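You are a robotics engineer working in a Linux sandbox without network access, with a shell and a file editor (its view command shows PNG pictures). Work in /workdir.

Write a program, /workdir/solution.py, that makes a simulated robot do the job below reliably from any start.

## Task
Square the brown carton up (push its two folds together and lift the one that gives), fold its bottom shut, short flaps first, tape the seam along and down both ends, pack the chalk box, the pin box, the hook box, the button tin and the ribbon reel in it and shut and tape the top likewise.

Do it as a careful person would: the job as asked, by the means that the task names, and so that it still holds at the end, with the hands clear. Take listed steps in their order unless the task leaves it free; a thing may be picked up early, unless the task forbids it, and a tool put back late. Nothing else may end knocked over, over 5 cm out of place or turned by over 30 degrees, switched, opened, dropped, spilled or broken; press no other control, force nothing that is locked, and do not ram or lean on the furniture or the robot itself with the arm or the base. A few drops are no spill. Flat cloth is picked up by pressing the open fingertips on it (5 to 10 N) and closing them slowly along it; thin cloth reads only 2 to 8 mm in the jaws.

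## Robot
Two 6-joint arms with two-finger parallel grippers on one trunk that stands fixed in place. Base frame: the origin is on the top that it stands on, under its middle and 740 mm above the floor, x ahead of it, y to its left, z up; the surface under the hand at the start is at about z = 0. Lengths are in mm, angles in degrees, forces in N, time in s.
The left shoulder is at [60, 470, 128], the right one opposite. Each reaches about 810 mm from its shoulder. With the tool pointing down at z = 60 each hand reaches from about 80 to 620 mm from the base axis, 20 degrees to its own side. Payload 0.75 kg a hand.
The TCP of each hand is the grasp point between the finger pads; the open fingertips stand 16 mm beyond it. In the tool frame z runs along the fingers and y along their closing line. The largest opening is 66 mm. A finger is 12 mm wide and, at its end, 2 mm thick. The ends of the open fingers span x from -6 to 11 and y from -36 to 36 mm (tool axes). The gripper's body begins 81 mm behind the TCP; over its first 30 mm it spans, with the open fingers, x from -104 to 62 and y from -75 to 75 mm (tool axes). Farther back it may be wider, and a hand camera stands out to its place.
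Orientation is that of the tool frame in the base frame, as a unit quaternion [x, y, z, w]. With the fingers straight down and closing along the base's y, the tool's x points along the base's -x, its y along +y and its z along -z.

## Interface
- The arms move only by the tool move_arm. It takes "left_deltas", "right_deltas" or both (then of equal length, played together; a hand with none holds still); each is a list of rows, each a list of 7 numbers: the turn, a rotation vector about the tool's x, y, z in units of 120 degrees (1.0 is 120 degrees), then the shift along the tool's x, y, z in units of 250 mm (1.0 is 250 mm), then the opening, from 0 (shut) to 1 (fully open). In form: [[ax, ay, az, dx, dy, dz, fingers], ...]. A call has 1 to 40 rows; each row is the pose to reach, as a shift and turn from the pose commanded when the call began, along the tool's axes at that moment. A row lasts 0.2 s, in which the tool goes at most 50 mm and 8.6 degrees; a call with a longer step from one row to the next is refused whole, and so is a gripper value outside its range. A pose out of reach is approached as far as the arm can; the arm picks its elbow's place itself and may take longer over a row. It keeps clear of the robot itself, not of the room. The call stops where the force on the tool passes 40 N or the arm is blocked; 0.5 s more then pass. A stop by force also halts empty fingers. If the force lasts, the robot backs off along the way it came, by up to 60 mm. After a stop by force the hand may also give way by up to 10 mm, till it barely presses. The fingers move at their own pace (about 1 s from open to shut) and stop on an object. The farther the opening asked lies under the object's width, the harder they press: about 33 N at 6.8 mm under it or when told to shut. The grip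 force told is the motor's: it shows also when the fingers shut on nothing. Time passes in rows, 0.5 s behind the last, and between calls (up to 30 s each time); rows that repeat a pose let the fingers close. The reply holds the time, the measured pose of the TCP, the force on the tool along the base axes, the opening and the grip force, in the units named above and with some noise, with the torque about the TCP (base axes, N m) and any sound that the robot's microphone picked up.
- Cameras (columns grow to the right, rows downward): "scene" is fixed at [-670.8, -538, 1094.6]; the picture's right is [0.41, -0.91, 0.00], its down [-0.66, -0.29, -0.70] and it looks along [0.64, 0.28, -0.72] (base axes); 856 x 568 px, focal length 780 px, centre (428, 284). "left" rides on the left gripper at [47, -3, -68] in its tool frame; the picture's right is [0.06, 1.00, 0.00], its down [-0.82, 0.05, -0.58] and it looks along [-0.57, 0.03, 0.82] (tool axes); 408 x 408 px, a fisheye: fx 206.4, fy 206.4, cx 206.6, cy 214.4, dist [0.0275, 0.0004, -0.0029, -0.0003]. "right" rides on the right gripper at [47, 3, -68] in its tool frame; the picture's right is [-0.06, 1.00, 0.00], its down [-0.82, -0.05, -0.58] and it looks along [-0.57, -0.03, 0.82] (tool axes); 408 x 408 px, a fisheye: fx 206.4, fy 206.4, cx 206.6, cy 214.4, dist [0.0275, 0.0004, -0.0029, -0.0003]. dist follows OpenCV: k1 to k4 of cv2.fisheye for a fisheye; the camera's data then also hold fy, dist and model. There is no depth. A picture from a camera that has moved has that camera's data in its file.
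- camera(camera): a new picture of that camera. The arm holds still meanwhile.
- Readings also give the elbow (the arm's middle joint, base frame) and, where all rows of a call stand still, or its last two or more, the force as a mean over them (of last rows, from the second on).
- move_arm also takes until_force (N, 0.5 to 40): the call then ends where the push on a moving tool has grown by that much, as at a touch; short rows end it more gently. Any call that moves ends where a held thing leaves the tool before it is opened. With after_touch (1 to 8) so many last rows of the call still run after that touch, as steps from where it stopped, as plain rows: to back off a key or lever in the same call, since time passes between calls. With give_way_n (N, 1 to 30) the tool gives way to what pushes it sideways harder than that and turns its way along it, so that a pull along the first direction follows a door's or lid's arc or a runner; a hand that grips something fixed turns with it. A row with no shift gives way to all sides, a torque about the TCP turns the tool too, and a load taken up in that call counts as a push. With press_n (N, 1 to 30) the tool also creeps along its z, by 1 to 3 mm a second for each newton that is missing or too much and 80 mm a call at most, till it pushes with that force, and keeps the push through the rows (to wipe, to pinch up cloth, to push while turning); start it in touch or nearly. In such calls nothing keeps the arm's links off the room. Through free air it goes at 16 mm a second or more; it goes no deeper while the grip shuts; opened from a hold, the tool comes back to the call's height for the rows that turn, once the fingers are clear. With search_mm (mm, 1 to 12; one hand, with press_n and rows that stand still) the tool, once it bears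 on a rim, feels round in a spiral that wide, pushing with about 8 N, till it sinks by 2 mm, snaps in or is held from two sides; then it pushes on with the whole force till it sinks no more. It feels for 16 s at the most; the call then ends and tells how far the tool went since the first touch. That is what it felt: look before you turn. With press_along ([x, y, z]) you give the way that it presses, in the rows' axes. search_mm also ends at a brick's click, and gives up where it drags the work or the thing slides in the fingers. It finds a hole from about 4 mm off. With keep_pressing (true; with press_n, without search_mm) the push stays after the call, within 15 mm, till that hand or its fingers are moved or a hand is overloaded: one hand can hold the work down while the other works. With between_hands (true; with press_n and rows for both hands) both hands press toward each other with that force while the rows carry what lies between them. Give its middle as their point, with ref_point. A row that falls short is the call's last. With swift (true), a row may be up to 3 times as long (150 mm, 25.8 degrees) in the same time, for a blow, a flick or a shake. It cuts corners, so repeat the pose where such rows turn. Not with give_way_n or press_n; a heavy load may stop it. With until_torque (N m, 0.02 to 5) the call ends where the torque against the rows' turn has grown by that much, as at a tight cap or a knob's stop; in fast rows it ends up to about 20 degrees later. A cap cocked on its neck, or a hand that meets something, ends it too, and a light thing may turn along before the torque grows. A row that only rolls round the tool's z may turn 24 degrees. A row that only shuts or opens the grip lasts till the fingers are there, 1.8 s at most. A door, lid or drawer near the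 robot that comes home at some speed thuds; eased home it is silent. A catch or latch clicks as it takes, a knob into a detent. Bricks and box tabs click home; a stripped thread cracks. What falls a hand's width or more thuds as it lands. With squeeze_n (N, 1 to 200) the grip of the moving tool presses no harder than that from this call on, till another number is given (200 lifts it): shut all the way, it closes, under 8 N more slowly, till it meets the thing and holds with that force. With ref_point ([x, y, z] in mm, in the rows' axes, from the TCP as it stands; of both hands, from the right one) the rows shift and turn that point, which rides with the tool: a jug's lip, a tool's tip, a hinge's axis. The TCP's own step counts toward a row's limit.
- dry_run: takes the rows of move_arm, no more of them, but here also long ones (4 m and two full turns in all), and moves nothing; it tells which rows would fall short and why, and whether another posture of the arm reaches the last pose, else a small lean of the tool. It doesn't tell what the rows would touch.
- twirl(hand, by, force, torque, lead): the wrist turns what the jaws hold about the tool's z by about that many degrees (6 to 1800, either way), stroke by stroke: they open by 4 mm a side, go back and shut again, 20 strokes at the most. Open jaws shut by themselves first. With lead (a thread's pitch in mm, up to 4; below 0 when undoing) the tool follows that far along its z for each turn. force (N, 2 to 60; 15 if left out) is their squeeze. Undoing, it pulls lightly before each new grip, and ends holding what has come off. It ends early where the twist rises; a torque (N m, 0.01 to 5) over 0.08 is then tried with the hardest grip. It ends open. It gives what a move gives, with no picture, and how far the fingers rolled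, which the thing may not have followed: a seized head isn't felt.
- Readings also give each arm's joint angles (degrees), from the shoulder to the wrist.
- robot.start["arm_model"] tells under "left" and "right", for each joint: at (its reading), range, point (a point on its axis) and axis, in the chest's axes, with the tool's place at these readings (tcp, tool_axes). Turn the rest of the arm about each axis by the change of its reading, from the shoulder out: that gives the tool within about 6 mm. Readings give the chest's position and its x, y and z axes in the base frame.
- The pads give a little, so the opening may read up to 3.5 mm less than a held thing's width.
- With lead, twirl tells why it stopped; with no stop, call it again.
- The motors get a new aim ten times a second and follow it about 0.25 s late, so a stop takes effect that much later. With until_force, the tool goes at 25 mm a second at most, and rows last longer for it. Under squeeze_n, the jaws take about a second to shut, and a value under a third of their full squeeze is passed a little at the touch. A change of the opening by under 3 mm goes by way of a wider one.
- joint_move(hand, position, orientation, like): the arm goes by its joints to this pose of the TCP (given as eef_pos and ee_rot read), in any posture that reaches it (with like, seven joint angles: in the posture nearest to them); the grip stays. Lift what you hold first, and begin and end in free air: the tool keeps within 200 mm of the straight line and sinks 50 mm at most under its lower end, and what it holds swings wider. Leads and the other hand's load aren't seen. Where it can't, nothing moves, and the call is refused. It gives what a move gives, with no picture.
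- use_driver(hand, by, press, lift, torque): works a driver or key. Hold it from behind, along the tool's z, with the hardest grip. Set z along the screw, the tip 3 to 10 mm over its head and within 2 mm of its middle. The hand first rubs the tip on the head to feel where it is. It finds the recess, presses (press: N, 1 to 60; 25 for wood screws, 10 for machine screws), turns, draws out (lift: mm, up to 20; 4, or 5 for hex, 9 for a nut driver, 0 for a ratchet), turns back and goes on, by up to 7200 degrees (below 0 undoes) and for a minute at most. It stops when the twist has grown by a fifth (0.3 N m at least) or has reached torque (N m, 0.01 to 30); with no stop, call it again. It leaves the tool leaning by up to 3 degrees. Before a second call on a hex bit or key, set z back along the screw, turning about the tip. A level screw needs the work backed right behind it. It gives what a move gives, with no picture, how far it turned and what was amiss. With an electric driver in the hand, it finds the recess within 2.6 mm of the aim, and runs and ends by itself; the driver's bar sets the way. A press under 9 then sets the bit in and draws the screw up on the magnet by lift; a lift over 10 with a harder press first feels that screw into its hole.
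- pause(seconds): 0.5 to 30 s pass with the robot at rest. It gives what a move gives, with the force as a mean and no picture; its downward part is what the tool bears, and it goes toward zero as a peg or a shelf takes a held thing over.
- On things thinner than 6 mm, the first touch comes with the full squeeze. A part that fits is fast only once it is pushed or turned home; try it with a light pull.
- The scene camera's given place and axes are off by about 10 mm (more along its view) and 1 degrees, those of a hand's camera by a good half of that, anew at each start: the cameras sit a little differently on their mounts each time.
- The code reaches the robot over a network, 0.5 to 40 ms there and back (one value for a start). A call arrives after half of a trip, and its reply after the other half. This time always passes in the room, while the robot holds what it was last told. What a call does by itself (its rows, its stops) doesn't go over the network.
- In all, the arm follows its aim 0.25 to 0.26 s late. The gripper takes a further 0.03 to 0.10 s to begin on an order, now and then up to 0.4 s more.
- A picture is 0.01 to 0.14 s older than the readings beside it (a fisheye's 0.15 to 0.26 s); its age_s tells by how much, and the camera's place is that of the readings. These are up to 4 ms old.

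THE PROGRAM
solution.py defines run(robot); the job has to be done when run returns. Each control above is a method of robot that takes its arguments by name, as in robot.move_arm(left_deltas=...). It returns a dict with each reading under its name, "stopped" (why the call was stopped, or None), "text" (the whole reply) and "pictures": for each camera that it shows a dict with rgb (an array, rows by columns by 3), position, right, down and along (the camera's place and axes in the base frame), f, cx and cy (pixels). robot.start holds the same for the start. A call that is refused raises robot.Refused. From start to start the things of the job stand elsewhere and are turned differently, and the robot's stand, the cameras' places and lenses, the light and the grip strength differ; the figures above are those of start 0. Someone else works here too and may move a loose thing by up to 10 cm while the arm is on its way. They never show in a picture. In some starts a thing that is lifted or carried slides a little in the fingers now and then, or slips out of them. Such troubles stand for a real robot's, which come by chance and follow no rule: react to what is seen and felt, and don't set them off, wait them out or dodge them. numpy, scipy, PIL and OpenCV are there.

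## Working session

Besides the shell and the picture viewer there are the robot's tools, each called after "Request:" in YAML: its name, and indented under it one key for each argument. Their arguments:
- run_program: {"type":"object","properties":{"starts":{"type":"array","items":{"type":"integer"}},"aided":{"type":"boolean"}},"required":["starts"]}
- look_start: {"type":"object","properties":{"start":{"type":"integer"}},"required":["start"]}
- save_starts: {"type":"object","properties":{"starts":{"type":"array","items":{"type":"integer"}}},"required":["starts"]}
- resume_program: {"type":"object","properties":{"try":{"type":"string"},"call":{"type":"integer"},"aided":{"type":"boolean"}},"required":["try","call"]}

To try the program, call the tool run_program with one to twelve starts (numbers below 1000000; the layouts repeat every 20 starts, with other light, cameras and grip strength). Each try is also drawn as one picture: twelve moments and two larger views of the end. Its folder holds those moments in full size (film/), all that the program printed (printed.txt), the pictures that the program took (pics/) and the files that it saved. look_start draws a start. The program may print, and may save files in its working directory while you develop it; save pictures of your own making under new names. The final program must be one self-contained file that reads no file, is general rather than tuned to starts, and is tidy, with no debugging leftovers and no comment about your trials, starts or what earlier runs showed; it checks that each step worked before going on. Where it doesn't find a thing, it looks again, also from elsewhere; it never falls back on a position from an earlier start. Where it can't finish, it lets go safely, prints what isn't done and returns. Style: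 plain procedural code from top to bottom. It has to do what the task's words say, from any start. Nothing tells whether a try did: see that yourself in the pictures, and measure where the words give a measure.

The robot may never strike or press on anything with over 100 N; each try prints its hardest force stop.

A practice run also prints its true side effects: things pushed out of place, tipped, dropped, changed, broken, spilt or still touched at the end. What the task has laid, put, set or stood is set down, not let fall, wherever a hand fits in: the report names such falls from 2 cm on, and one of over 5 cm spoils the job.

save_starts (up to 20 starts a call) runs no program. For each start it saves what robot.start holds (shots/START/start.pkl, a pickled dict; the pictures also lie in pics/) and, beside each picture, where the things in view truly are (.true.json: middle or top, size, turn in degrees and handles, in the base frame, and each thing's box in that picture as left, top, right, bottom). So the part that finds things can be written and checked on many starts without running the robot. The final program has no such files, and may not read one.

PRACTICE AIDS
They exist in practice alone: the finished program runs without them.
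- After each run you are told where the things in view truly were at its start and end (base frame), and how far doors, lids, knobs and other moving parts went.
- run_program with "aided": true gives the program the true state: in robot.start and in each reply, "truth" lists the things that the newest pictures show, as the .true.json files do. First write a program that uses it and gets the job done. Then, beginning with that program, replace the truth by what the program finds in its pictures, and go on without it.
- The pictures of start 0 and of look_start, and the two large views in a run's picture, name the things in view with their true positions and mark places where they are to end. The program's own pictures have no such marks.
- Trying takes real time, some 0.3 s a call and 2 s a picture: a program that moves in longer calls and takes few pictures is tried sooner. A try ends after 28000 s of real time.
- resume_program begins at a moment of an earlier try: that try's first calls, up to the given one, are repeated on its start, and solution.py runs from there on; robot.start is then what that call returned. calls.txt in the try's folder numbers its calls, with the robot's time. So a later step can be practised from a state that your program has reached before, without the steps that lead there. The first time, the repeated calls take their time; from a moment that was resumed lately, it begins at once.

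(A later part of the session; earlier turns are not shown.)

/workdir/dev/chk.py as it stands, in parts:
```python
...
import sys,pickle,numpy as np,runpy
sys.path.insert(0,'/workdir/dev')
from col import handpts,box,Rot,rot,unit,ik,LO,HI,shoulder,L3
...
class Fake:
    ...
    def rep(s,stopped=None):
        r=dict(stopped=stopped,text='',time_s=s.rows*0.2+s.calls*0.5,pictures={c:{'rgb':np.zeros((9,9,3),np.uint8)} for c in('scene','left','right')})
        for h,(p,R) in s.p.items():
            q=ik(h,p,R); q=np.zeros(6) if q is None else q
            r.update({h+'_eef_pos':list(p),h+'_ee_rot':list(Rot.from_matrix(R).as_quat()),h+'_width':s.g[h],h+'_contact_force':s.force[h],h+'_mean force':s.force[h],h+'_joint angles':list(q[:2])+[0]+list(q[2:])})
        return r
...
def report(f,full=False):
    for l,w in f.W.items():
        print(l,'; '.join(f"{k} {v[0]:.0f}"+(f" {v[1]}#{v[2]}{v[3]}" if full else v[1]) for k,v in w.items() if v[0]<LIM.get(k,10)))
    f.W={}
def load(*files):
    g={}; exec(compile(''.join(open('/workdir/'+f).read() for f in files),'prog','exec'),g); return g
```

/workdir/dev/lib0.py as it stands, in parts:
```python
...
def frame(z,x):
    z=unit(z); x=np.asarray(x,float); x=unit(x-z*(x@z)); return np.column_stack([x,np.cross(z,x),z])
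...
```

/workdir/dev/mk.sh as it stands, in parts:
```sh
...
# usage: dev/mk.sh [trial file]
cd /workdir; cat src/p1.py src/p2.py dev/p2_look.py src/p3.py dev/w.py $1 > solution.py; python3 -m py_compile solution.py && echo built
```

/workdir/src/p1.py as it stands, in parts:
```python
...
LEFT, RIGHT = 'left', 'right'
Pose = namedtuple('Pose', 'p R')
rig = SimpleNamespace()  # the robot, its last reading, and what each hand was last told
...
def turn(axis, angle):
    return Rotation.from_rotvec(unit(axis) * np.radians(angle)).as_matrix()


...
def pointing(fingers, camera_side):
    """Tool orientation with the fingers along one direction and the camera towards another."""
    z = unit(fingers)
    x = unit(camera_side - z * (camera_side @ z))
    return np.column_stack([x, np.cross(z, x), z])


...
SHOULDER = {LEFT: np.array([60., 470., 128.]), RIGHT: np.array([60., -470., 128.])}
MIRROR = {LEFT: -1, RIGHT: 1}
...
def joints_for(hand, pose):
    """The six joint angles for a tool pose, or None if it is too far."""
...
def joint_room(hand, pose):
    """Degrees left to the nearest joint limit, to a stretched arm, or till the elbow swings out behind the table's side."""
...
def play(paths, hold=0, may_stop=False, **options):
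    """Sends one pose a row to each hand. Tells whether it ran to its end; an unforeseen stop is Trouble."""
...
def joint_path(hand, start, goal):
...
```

```bash
cd /workdir
cat > /tmp/views.py <<'E'
SURVEY = [((270, 330, 340), (330, 100, 0), 0), ((250, 190, 350), (400, 300, 60), 0), ((210, 180, 330), (260, -60, 0), 0),
          ((300, 240, 390), (600, 100, 100), 40), ((230, 280, 420), (270, 220, 0), 70), ((330, 230, 330), (210, 230, 0), -30),
          ((350, 440, 350), (330, 170, 0), -50), ((330, 540, 370), (430, 280, 60), 30), ((290, 400, 400), (620, 330, 150), -40)]


def survey_pose(hand, place, target, roll):
    mirror = np.array([1, -MIRROR[hand], 1.])
    fingers = (np.array(target) - place) * mirror
    return Pose(place * mirror, pointing(fingers, SHOULDER[hand] - place * mirror - Z * 200) @ turn(Z, roll * MIRROR[hand]))
E
cat > /tmp/a.py <<'E'
import sys; sys.path.insert(0,'/workdir/dev')
import chk,numpy as np
g=chk.load('src/p1.py','../tmp/views.py'); f=chk.Fake(); g['connect'](f); globals().update(g)
for v in SURVEY:
    P={h:survey_pose(h,*v) for h in SHOULDER}; print(np.round(joints_for(RIGHT,P[RIGHT])),round(joint_room(LEFT,P[LEFT])))
    f.label=str(v); play({h:joint_path(h,rig.aim[h],P[h]) for h in P})
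chk.report(f,True); print(f.rep()['time_s'])
E
python3 /tmp/a.py; python3 -c "import cv2; print(cv2.__version__, hasattr(cv2,'SIFT_create'))"
```

```text
[  9. -31. 104.  32.  91. -38.] 18
[ 73.   3.  69. -34. 116.  39.] 10
[ 54. -26. 103.  15.  69. -15.] -9
[ 58. -28.  98. -26.  68.  63.] -13
[ 47. -14.  67.   2. 118.  68.] 8
[ 35.  16.  51.  15. 129. -51.] -3
[ -17.   -7.   83.   39.  114. -100.] 12
[-41. -10.  84.  44. 116. -23.] 10
[ 27. -48. 109. -13.  67. -28.] -7
((270, 330, 340), (330, 100, 0), 0) 
((250, 190, 350), (400, 300, 60), 0) 
((210, 180, 330), (260, -60, 0), 0) wall -27 l#3[210, 180, 330]
((300, 240, 390), (600, 100, 100), 40) wall -38 l#4[300, 240, 390]
((230, 280, 420), (270, 220, 0), 70) q6 8 l#5[230, 280, 420]; wall -30 l#5[296, 246, 391]
((330, 230, 330), (210, 230, 0), -30) q6 -3 l#6[330, 230, 330]
((350, 440, 350), (330, 170, 0), -50) q6 -1 l#7[342, 259, 333]
((330, 540, 370), (430, 280, 60), 30) 
((290, 400, 400), (620, 330, 150), -40) wall -20 l#9[290, 400, 400]
25.900000000000002
4.12.0 True
```

```bash
cd /workdir; ls; ls src dev; wc -l src/*.py dev/p2_look.py dev/w.py; cat dev/mk.sh
```

```text
__pycache__
dev
pics
runs
shots
solution.py
src
start0
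dev:
a.png
c1.py
c2.py
cam.py
chk.py
col.py
e1.py
e10.py
e11.py
e12.py
e13.py
e14.py
e15.py
e16.py
e17.py
e18.py
e19.py
e2.py
e20.py
e21.py
e22.py
e23.py
e24.py
e25.py
e26.py
e27.py
e3.py
e4.py
e5.py
e6.py
e7.py
e8.py
e9.py
f1.py
f2.py
f3.py
f4.py
fake.py
guns.txt
hh.py
l.sh
lay.py
layouts.png
lib0.py
lib1.py
m0.png
m1.png
m2.png
m3.png
mk.sh
mont.py
p2_look.py
p2_old.py
q.py
rel.py
sheet.py
t.py
t1.py
v.py
w.py

src:
p1.py
p2.py
p3.py
  272 src/p1.py
  241 src/p2.py
  611 src/p3.py
   54 dev/p2_look.py
  108 dev/w.py
 1286 total
#!/bin/bash
# usage: dev/mk.sh [trial file]
cd /workdir; cat src/p1.py src/p2.py dev/p2_look.py src/p3.py dev/w.py $1 > solution.py; python3 -m py_compile solution.py && echo built
```

```bash
cd /workdir; cat src/p1.py
```

```text
"""Squares the brown carton up, tapes its bottom, packs the five trimmings and tapes its top.

Lengths are in mm, angles in degrees, forces in N. A Pose is a point and a rotation matrix in the base frame.
For the carton, a runs along the seam (away from the robot) and b across it (to the left).
"""
from collections import namedtuple
from types import SimpleNamespace

import cv2
import numpy as np
from scipy.optimize import least_squares
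from scipy.spatial.transform import Rotation

X, Y, Z = np.eye(3)
LEFT, RIGHT = 'left', 'right'
Pose = namedtuple('Pose', 'p R')
rig = SimpleNamespace()  # the robot, its last reading, and what each hand was last told


class Trouble(Exception):
    """A step did not work."""


# ---------------------------------------------------------------- geometry

def sin(angle):
    return np.sin(np.radians(angle))


def cos(angle):
    return np.cos(np.radians(angle))


def tan(angle):
    return np.tan(np.radians(angle))


def unit(vector):
    return np.asarray(vector, float) / np.linalg.norm(vector)


def level(vector):
    return np.array([vector[0], vector[1], 0.])


def heading(vector):
    return np.degrees(np.arctan2(vector[1], vector[0]))


def wrapped(angle, period=360):
    return (angle + period / 2) % period - period / 2


def turn(axis, angle):
    return Rotation.from_rotvec(unit(axis) * np.radians(angle)).as_matrix()


def turn_vector(R):
    return np.degrees(Rotation.from_matrix(R).as_rotvec())


def placed(x, y, yaw):
    return Pose(np.array([x, y, 0.]), turn(Z, yaw))


def yaw_of(pose):
    return heading(pose.R[:, 0])


def local(pose, x=0., y=0., z=0.):
    return pose.p + pose.R @ [x, y, z]


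def shifted(pose, shift):
    return Pose(pose.p + shift, pose.R)


def between(start, end, share):
    swivel = Rotation.from_rotvec(np.radians(turn_vector(start.R.T @ end.R)) * share)
    return Pose(start.p + (end.p - start.p) * share, start.R @ swivel.as_matrix())


def apart(one, other):
    """Distance and angle between two poses."""
    return np.linalg.norm(one.p - other.p), np.linalg.norm(turn_vector(one.R.T @ other.R))


def pointing(fingers, camera_side):
    """Tool orientation with the fingers along one direction and the camera towards another."""
    z = unit(fingers)
    x = unit(camera_side - z * (camera_side @ z))
    return np.column_stack([x, np.cross(z, x), z])


def slanted(toward, angle, camera_side):
    """Fingers down, but slanted by an angle towards a level direction."""
    return pointing(unit(toward) * sin(angle) - Z * cos(angle), camera_side)


def tips_at(point, R):
    return Pose(point - R[:, 2] * 16, R)


DOWN = pointing(-Z, -X)

# ---------------------------------------------------------------- the arms

SHOULDER = {LEFT: np.array([60., 470., 128.]), RIGHT: np.array([60., -470., 128.])}
MIRROR = {LEFT: -1, RIGHT: 1}
UPPER_ARM, FOREARM, HAND_LENGTH = np.array([60., 0., 300.]), 300., 199.7
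JOINT_MIN = np.array([-175., -104., 2., -175., -105., -175.])
JOINT_MAX = np.array([175., 70., 178., 175., 126., 175.])
FULL_OPENING = 66.
PAST_SHOULDER = Pose(np.array([335., -470., 390.]), slanted(X, 12, -X))  # clear of the leaflet, and the held gun of the arm


def joints_for(hand, pose):
    """The six joint angles for a tool pose, or None if it is too far."""
    wrist = pose.p - pose.R[:, 2] * HAND_LENGTH - SHOULDER[hand]
    span, upper = np.linalg.norm(wrist), np.linalg.norm(UPPER_ARM)
    if span > upper + FOREARM - 0.5:
        return None
    azimuth = heading(wrist)
    polar = np.degrees(np.arccos(wrist[2] / span))
    at_shoulder = np.degrees(np.arccos((upper ** 2 + span ** 2 - FOREARM ** 2) / (2 * upper * span)))
    at_wrist = np.degrees(np.arccos((FOREARM ** 2 + span ** 2 - upper ** 2) / (2 * FOREARM * span)))
    lift = polar - at_shoulder - np.degrees(np.arctan2(UPPER_ARM[0], UPPER_ARM[2]))
    M = (turn(Z, azimuth) @ turn(Y, polar + at_wrist)).T @ pose.R
    side = MIRROR[hand]
    return np.array([side * azimuth, lift, polar + at_wrist - lift, side * heading(M[:, 2]),
                     np.degrees(np.arccos(np.clip(M[2, 2], -1, 1))), side * heading([-M[2, 0], M[2, 1]])])


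def pose_for(hand, q):
    side = MIRROR[hand]
    upper = turn(Z, side * q[0]) @ turn(Y, q[1])
    fore = upper @ turn(Y, q[2])
    R = fore @ turn(Z, side * q[3]) @ turn(Y, q[4]) @ turn(Z, side * q[5])
    return Pose(SHOULDER[hand] + upper @ UPPER_ARM + fore[:, 2] * FOREARM + R[:, 2] * HAND_LENGTH, R)


def joint_room(hand, pose):
    """Degrees left to the nearest joint limit, to a stretched arm, or till the elbow swings out behind the table's side."""
    q = joints_for(hand, pose)
    if q is None:
        return -90.
    overhang = 300 * sin(-q[1]) * sin(q[0]) if hand == LEFT else 0.
    return min((q - JOINT_MIN).min(), (JOINT_MAX - q).min(), q[2] - 25, (80 - overhang) / 3)


def pose_of(hand):
    return Pose(np.array(rig.reading[hand + '_eef_pos'], float),
                Rotation.from_quat(rig.reading[hand + '_ee_rot']).as_matrix())


def force_on(hand):
    return np.array(rig.reading[hand + '_contact_force'], float)


def width_of(hand):
    return rig.reading[hand + '_width']


def connect(robot):
    rig.robot, rig.reading = robot, robot.start
    rig.aim = {hand: pose_of(hand) for hand in SHOULDER}
    rig.opening = {hand: FULL_OPENING for hand in SHOULDER}


def play(paths, hold=0, may_stop=False, **options):
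    """Sends one pose a row to each hand. Tells whether it ran to its end; an unforeseen stop is Trouble."""
    count = max(len(path) for path in paths.values()) + hold
    for first in range(0, count, 40):
        rows = {}
        for hand, path in paths.items():
            part = (path + path[-1:] * count)[first:min(first + 40, count)]
            p0, R0 = rig.aim[hand]
            rows[hand + '_deltas'] = [[*map(float, turn_vector(R0.T @ R) / 120), *map(float, R0.T @ (p - p0) / 250),
                                       float(min(1., rig.opening[hand] / FULL_OPENING))] for p, R in part]
            rig.aim[hand] = part[-1]
        rig.reading = rig.robot.move_arm(**rows, **options)
        stopped = rig.reading['stopped']
        for hand in paths:
            if stopped or hand + ' hand out of reach' in rig.reading['text']:
                rig.aim[hand] = pose_of(hand)
        if stopped and (may_stop or 'until_force' in options):
            return False
        if stopped:
            raise Trouble('the arm was stopped: ' + stopped)
    return True


def in_steps(ways, mm, deg):
    """Divides the hands' ways, each a list of poses, into common steps of at most mm and deg."""
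    paths = {hand: [] for hand in ways}
    for leg in range(min(len(way) for way in ways.values()) - 1):
        lengths = np.array([apart(way[leg], way[leg + 1]) for way in ways.values()])
        count = max(1, int(np.ceil((lengths / [mm, deg]).max())))
        for hand, way in ways.items():
            paths[hand] += [between(way[leg], way[leg + 1], (row + 1) / count) for row in range(count)]
    return paths


def move(left=None, right=None, mm=30., deg=7., **options):
    """Straight lines through a pose or a list of poses for each hand."""
    ways = {hand: [rig.aim[hand]] + (goal if isinstance(goal, list) else [goal])
            for hand, goal in ((LEFT, left), (RIGHT, right)) if goal is not None}
    return play(in_steps(ways, mm, deg), **options)


def joint_path(hand, start, goal):
    first, last = joints_for(hand, start), joints_for(hand, goal)
    if last is None:
        raise Trouble('a place is out of reach')
    if first is None:
        first = np.delete(rig.reading[hand + '_joint angles'], 2)
    fine = [start] + [pose_for(hand, q) for q in np.linspace(first, last, 21)[1:]]
    count = int(np.ceil(20 * (np.array([apart(*pair) for pair in zip(fine, fine[1:])]) / [40, 7.5]).max())) + 1
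    return [pose_for(hand, q) for q in np.linspace(first, last, count + 1)[1:]]


def swing(left=None, right=None, **options):
    """Goes by the joints, so that the wrist never meets its limit. The right hand passes its shoulder high up."""
    paths = {}
    if left is not None:
        paths[LEFT] = joint_path(LEFT, rig.aim[LEFT], left)
    if right is not None:
        stops = [rig.aim[RIGHT], right]
        if (stops[0].p[1] - PAST_SHOULDER.p[1]) * (right.p[1] - PAST_SHOULDER.p[1]) < -2500:
            stops.insert(1, PAST_SHOULDER)
        paths[RIGHT] = [pose for leg in zip(stops, stops[1:]) for pose in joint_path(RIGHT, *leg)]
    return play(paths, **options)


def nudge(hand, shift, **options):
    return move(**{hand: shifted(rig.aim[hand], shift)}, **options)


def settle(*hands):
    """Takes up what the soft joints lag behind their aim."""
    goals = {hand: rig.aim[hand] for hand in hands}
    rig.aim.update({hand: pose_of(hand) for hand in hands})
    move(**goals, hold=1)


def follow(left=None, right=None, mm=12., deg=7., most=22.):
    """Like move, but step by step, aiming beyond each pose by as much as a load holds the soft arm back."""
    ways = {hand: [rig.aim[hand]] + way for hand, way in ((LEFT, left), (RIGHT, right)) if way}
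    lead = {hand: np.zeros(3) for hand in ways}
    for poses in zip(*in_steps(ways, mm, deg).values()):
        move(**{hand: shifted(pose, lead[hand]) for hand, pose in zip(ways, poses)}, mm=10)
        for hand, pose in zip(ways, poses):
            lead[hand] += 0.6 * (pose.p - pose_of(hand).p)
            lead[hand] *= most / max(most, np.linalg.norm(lead[hand]))


def touch(hand, direction, distance):
    """Feels along a direction; tells whether it met something."""
    goal = shifted(rig.aim[hand], unit(direction) * distance)
    met = not move(**{hand: goal}, mm=5, until_force=4)
    rig.aim[hand] = Pose(rig.aim[hand].p, goal.R)
    return met


def set_jaws(hand, opening, **options):
    rig.opening[hand] = opening
    play({hand: [rig.aim[hand]]}, hold=5, **options)


def wait(seconds):
    rig.reading = rig.robot.pause(seconds=seconds)
```

```bash
cd /workdir; cat src/p2.py; cat dev/p2_look.py
```

```text
# ---------------------------------------------------------------- finding a shape in pictures

View = namedtuple('View', 'p R tool focal centre dist hsv shades hidden')
Paint = namedtuple('Paint', 'hue spread saturation')
Fit = namedtuple('Fit', 'pose values match views')


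def view_of(shot, tool):
    """A hand camera's picture, white-balanced on its grey parts. The black robot hides what is behind it."""
    rgb = cv2.GaussianBlur(shot['rgb'].astype(np.float32), (0, 0), 0.7)
    top = rgb.max(axis=2)
    grey = rgb[(rgb.min(axis=2) > 0.78 * top) & (top > 70) & (top < 252)]
    white = np.median(grey, axis=0) if len(grey) > 500 else np.full(3, 150, np.float32)
    rgb *= 1 + (white.mean() / white - 1) * np.clip((258 - top[..., None]) / 20, 0, 1)
    light = rgb.mean(axis=2, keepdims=True)
    hsv = cv2.cvtColor(rgb, cv2.COLOR_RGB2HSV)
    black = (top < 75) & (np.ptp(rgb, axis=2) < 9 + 0.2 * top)
    return View(np.array(shot['position'], float), np.column_stack([shot['right'], shot['down'], shot['along']]), tool,
                np.array([shot['f'], shot['fy']]), np.array([shot['cx'], shot['cy']]), shot['dist'], hsv,
                np.dstack([(rgb - light) / (light + 25), 0.6 * np.log(light + 25)]),
                cv2.morphologyEx(black.astype(np.float32), cv2.MORPH_OPEN, np.ones((5, 5))))


def project(view, points):
    ray = (points - view.p) @ view.R
    aside = np.hypot(ray[..., 0], ray[..., 1]) + 1e-9
    angle = np.arctan2(aside, ray[..., 2])
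    bent = angle * np.polyval([*view.dist[::-1], 1], angle ** 2)
    return view.centre + view.focal * ray[..., :2] * (bent / aside)[..., None]


def mount_error(view):
    """How far the camera sits from its given place, in the tool's axes, by where the open fingertips show. None if they don't."""
    tips = np.array([local(view.tool, 6, side * 33, 16) for side in (-1, 1)])
    expected = project(view, tips)
    wedge = np.ones((48, 48), np.float32)
    cv2.fillPoly(wedge, [np.array([[32, 12], [33, 32], [27, 47], [0, 47], [0, 28]])], 0)
    found = []
    for (column, row), template, corner in zip(np.round(expected).astype(int), (wedge, wedge[:, ::-1].copy()), (32, 15)):
        window = np.clip(view.hsv[row - 42:row + 66, column - corner - 30:column - corner + 78, 2], 45, 110)
        _, likeness, _, place = cv2.minMaxLoc(cv2.matchTemplate(window, template, cv2.TM_CCOEFF_NORMED))
        if likeness < 0.8:
            return None
        found.append(np.add(place, [column - 30, row - 30]))
    return least_squares(lambda error: np.append(project(view, tips - view.tool.R @ error) - found, error / 5), np.zeros(3)).x


def sample(image, pixels, outside=0.):
    flat = pixels.reshape(-1, pixels.shape[-2], 2).astype(np.float32)
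    parts = [cv2.remap(image, flat[first:first + 30000], None, cv2.INTER_LINEAR, borderValue=outside)
             for first in range(0, len(flat), 30000)]
    return np.concatenate(parts).reshape(pixels.shape[:-1] + image.shape[2:])


def painted(view, paint):
    """1 where a picture has that colour, 0 where it has another and 0.5 where it is hidden."""
    hue, saturation = view.hsv[..., 0], view.hsv[..., 1]
    share = (np.clip((paint.spread - np.abs(wrapped(hue - paint.hue))) / 4 + 0.5, 0, 1)
             * np.clip(3 * saturation / paint.saturation - 2, 0, 1))
    return np.where(view.hidden > 0, 0.5, share).astype(np.float32)


def rim_points(faces):
    """Points along the sides of convex faces, and the step from each to the next."""
    points, steps = [], []
    for face in faces:
        count = 40 // len(face)
        sides = np.roll(face, -1, axis=0) - face
        points.append((face + sides * (np.arange(count)[:, None, None] + 0.5) / count).reshape(-1, 3))
        steps.append(np.tile(sides / count, (count, 1)))
    return np.vstack(points), np.vstack(steps)


def first_hit(faces, eye, points):
    """How far towards each point a line of sight meets the nearest face: 1 at the point, infinite for none."""
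    nearest = np.full(len(points), np.inf)
    for face in faces:
        normal = np.cross(face[1] - face[0], face[2] - face[1])
        share = (face[0] - eye) @ normal / ((points - eye) @ normal + 1e-9)
        inward = np.cross(normal, np.roll(face, -1, axis=0) - face)
        inside = ((eye + share[:, None] * (points - eye)) @ inward.T >= (face * inward).sum(axis=1)).all(axis=1)
        nearest = np.where(inside & (share > 0), np.minimum(nearest, share), nearest)
    return nearest


def rims_from(eye, faces):
    """The rim points; across each a unit vector, outwards on the silhouette; which are visible, and which on the silhouette."""
    points, steps = rim_points(faces)
    across = np.cross(steps, points - eye)
    across /= np.linalg.norm(across, axis=1, keepdims=True) + 1e-9
    distance = np.linalg.norm(points - eye, axis=1)
    visible = first_hit(faces, eye, points) > 1 - 4 / distance
    ahead, behind = (np.isfinite(first_hit(faces, eye, points + across * side * distance[:, None] / 150)) for side in (1, -1))
    return points, np.where(ahead[:, None], -across, across), visible, visible & (ahead != behind)


def posed(pose, faces):
    return [pose.p + np.asarray(face, float) @ pose.R.T for face in faces]


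def search(views, faces, paint, near, reach, swivel, step=10):
    """Tries level shifts and turns of a pose for that colour inside the shape's silhouette and another outside."""
    offsets = np.arange(-reach, reach + 1, step)
    shifts = np.array([[x, y, 0.] for x in offsets for y in offsets])
    probes = []
    for view in views:
        points, outwards, _, silhouette = rims_from(view.p, posed(near, faces))
        points, outwards = points[silhouette], outwards[silhouette]
        inner = np.vstack([points - outwards * step * 0.8, (points + points.mean(axis=0)) / 2])
        probes.append((view, cv2.GaussianBlur(painted(view, paint), (0, 0), 2), inner - near.p, points + outwards * step - near.p))
    best = (-np.inf, near)
    for angle in np.arange(-swivel, swivel + 1, 6):
        R = turn(Z, angle)
        score = np.mean([sign * sample(mask, project(view, near.p + shifts[:, None] + part @ R.T), 0.5).mean(axis=1)
                         for view, mask, inner, outer in probes for sign, part in ((2, inner), (-2, outer))], axis=0)
        if score.max() > best[0]:
            best = (score.max(), Pose(near.p + shifts[score.argmax()], R @ near.R))
    return best


def edges_near(view, mask, faces, blur):
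    """For each rim point: the pixel of the likeliest edge across it, that direction, the edge's strength, and its weight."""
    points, across, visible, silhouette = rims_from(view.p, faces)
    pixels = project(view, points)
    along = project(view, points + rim_points(faces)[1] * 0.1) - pixels
    spacing = np.linalg.norm(along, axis=1, keepdims=True) + 1e-9
    normal = along[:, ::-1] * [1, -1] / spacing
    normal *= np.sign(((project(view, points + across) - pixels) * normal).sum(axis=1, keepdims=True))
    offsets = np.arange(-2.5 * blur - 3, 2.5 * blur + 3.1, 0.5)
    lines = pixels[:, None] + normal[:, None] * offsets[:, None]
    shades, colour = sample(view.shades, lines), sample(mask, lines)
    strength = np.linalg.norm(shades[:, 8:-4] - shades[:, 4:-8], axis=2)
    strength = strength / (strength + 0.1)
    strength[silhouette] *= np.clip(0.4 + 0.8 * (colour[:, :-12] - colour[:, 12:]), 0.1, 1.2)[silhouette]
    hidden = cv2.dilate(sample(view.hidden, lines, 1.), np.ones((1, 13)))[:, 6:-6]
    score = strength * (hidden < 0.3) * np.exp(-0.5 * (offsets[6:-6] / blur) ** 2)
    peak = (strength >= cv2.dilate(strength, np.ones((1, 5)))) * score
    best = peak.argmax(axis=1)
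    weight = (silhouette if blur > 5 else visible) * (hidden[:, hidden.shape[1] // 2] < 0.3) * np.minimum(1, 2 * spacing[:, 0])
    rows = np.arange(len(points))
    return lines[rows, best + 6], normal, peak[rows, best], weight


def adjusted(view, change):
    """The camera as it truly stands: turned about its hand's TCP and shifted, both in the tool's axes."""
    R = Rotation.from_rotvec(view.tool.R @ np.radians(change[:3])).as_matrix()
    return view._replace(p=view.tool.p + R @ (view.p - view.tool.p) + view.tool.R @ change[3:], R=R @ view.R)


CAMERA_DOUBT = (2., 2., 3., 4., 4., 4.)


def refine(views, shape, paint, near, values=(), doubt=(), camera_doubt=CAMERA_DOUBT, blurs=(12, 9, 6, 4, 3, 2, 1.5, 1.5)):
    """Lays a shape's rims on the pictures' edges by its level pose, the shape's own values and the cameras' true poses."""
    def state(change):
        pose = Pose(near.p + level(change), turn(Z, change[2]) @ near.R)
        own = np.add(values, change[3:3 + len(values)])
        return pose, own, [adjusted(view, part) for view, part in zip(views, change[3 + len(values):].reshape(-1, 6))]

    def misfit(change):
        pose, own, cameras = state(change)
        points = rim_points(posed(pose, shape(*own)))[0]
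        return np.concatenate([project(camera, points) for camera in cameras])

    scale = np.concatenate([[40, 40, 20], doubt, np.tile(camera_doubt, len(views))])
    masks = [painted(view, paint) for view in views]
    change = np.zeros(len(scale))
    for blur in blurs:
        pose, own, cameras = state(change)
        found = [edges_near(camera, mask, posed(pose, shape(*own)), blur) for camera, mask in zip(cameras, masks)]
        targets, normals, strength, weight = map(np.concatenate, zip(*found))
        pixels = misfit(change)
        slopes = np.array([((misfit(change + nudged) - pixels) * normals).sum(axis=1) * 100 for nudged in np.diag(scale / 100)]).T
        gaps = ((targets - pixels) * normals).sum(axis=1)
        step = np.zeros(len(scale))
        for _ in range(5):
            left = gaps - slopes @ step
            trust = weight * strength / (1 + (2 * left / blur) ** 2) / max(1, blur / 2) ** 2
            step = np.linalg.solve(slopes.T * trust @ slopes + np.eye(len(scale)), slopes.T * trust @ gaps - change / scale)
        change += step * scale
    pose, own, cameras = state(change)
    return Fit(pose, own, weight @ ((strength > 0.2) & (np.abs(left) < 1.5)) / (weight.sum() + 5), cameras)


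# ---------------------------------------------------------------- the things

HALF_LENGTH, HALF_WIDTH, FLAP = 114., 79., 75.  # the carton from outside
BOTTOM_UP, UPRIGHT = 121., 48.  # height of the walls' middle
SHORT_CREASE, LONG_CREASE, LID = 41.5, 45.5, 49.  # above the walls' middle
BOARD = np.array([135., 100., 12.])  # half length, half width, height
GUN_HEIGHT = 29.
HUB, ROLLER = np.array([131., 26.5, 0.]), np.array([236., -34., 0.])  # from the middle of the gun's handle
BROWN, RED = Paint(33, 14, 0.2), Paint(0, 15, 0.25)
Item = namedtuple('Item', 'length width height round paint')
ITEMS = {'chalk box': Item(62., 55., 28., False, Paint(52, 10, 0.2)), 'button tin': Item(56., 56., 28., True, RED),
         'hook box': Item(60., 45., 25., False, Paint(145, 30, 0.15)), 'ribbon reel': Item(56., 56., 28., True, Paint(322, 17, 0.2)),
         'pin box': Item(66., 42., 22., False, Paint(215, 25, 0.2))}


def oblong(first, last, half_width, *heights):
    return [np.array([[first, -half_width, z], [last, -half_width, z], [last, half_width, z], [first, half_width, z]]) for z in heights]


def disc(centre, radius, *heights):
    return [np.array([[centre[0] + radius * cos(angle), centre[1] + radius * sin(angle), z] for angle in range(0, 360, 18)])
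            for z in heights]


def board_shape():
    return oblong(-BOARD[0], BOARD[0], BOARD[1], 0, BOARD[2])


def item_shape(size):
    if size.round:
        return disc(Z, size.width / 2, 0, size.height)
    return oblong(-size.length / 2, size.length / 2, size.width / 2, 0, size.height)


def gun_shape():
    return disc(HUB, 37, 58) + oblong(-60, 70, 11.5, 20, 38) + disc(HUB, 53, 4, 54)


def sleeve_shape(angle):
    """The carton lying on a long wall, its short walls at an angle to it."""
    lean = 150 * np.array([cos(angle), 0, sin(angle)]) + Z * 4
    ends = np.array([[-112., 0, 2], [112., 0, 2]])
    ring = [ends[0], ends[1], ends[1] + lean, ends[0] + lean, ends[0]]
    return [np.array([one - Y * 119, other - Y * 119, other + Y * 119, one + Y * 119]) for one, other in zip(ring, ring[1:])]


def carton_shape(middle, shear, left, right, far, near):
    """The standing carton with its upper flaps at these angles: 0 is upright and 90 shut."""
    across = np.array([sin(shear), cos(shear), 0])
    faces = []
    for out, along, crease, angle in ((across * 78, X * 113, LONG_CREASE, left), (-across * 78, X * 113, LONG_CREASE, right),
                                      (X * 113, across * 78, SHORT_CREASE, far), (-X * 113, across * 78, SHORT_CREASE, near)):
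        top, inwards = out + Z * (middle + crease + 1), -unit(out - unit(along) * (out @ unit(along)))
        faces.append(np.array([out - along, out + along, top + along, top - along]))
        tip, along = top + (FLAP + 1) * (Z * cos(angle) + inwards * sin(angle)), along - unit(along) * 4
        faces.append(np.array([top - along, top + along, tip + along, tip - along]))
    return faces
# ---------------------------------------------------------------- looking


def picture(camera):
    return rig.robot.camera(camera=camera)['pictures'][camera]


def viewpoint(hand, target, distance, side=None, slant=0, camera_side=None):
    """A tool pose that looks at a point, slanted as near to the wish as the arm allows; by default from its shoulder's side."""
    back = unit(level(SHOULDER[hand] - target)) if side is None else turn(Z, side)[:, 0]
    poses = []
    for change in (0, 5, -5, 10, -10, 15, -15, 20, -20, 25, -25):
        R = slanted(-back, slant + change, back if camera_side is None else camera_side)
        poses.append(Pose(target - R[:, 2] * distance, R))
    return max(poses, key=lambda pose: min(joint_room(hand, pose), 9))


def look_from(**poses):
    for hand in poses:
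        rig.opening[hand] = FULL_OPENING
    swing(**poses, hold=2)
    return [picture(hand) for hand in poses]


def see_board(near=None):
    spot = np.array([240., 110., 0.]) if near is None else near.p
    return fit_board(look_from(left=viewpoint(LEFT, spot, 290)), near)


def see_item(name, near):
    return fit_item([picture(LEFT)], name, near)


def see_sleeve(near=None, angle=2.):
    spot = np.array([150., -290., 0.]) if near is None else local(near, 60)
    view = viewpoint(RIGHT, spot + Z * 70 * sin(angle), 300, camera_side=-X)
    return fit_sleeve(look_from(right=view), near, angle)


def see_carton(near, middle, flaps, hands=(LEFT, RIGHT)):
    spot = local(near, z=middle + 30)
    views = {hand: viewpoint(hand, spot, 220, 72 if hand == LEFT else -95, 35) for hand in hands}
    return fit_carton(look_from(**views), near, middle, flaps)


def see_gun(near=None):
    spot = np.array([140., -665., 0.]) if near is None else local(near, 100)
    return fit_gun(look_from(right=viewpoint(RIGHT, spot, 270)), near)


def see_grip(box, middle, grip):
    return fit_grip([picture(RIGHT), picture(LEFT)], box, middle, grip)
```

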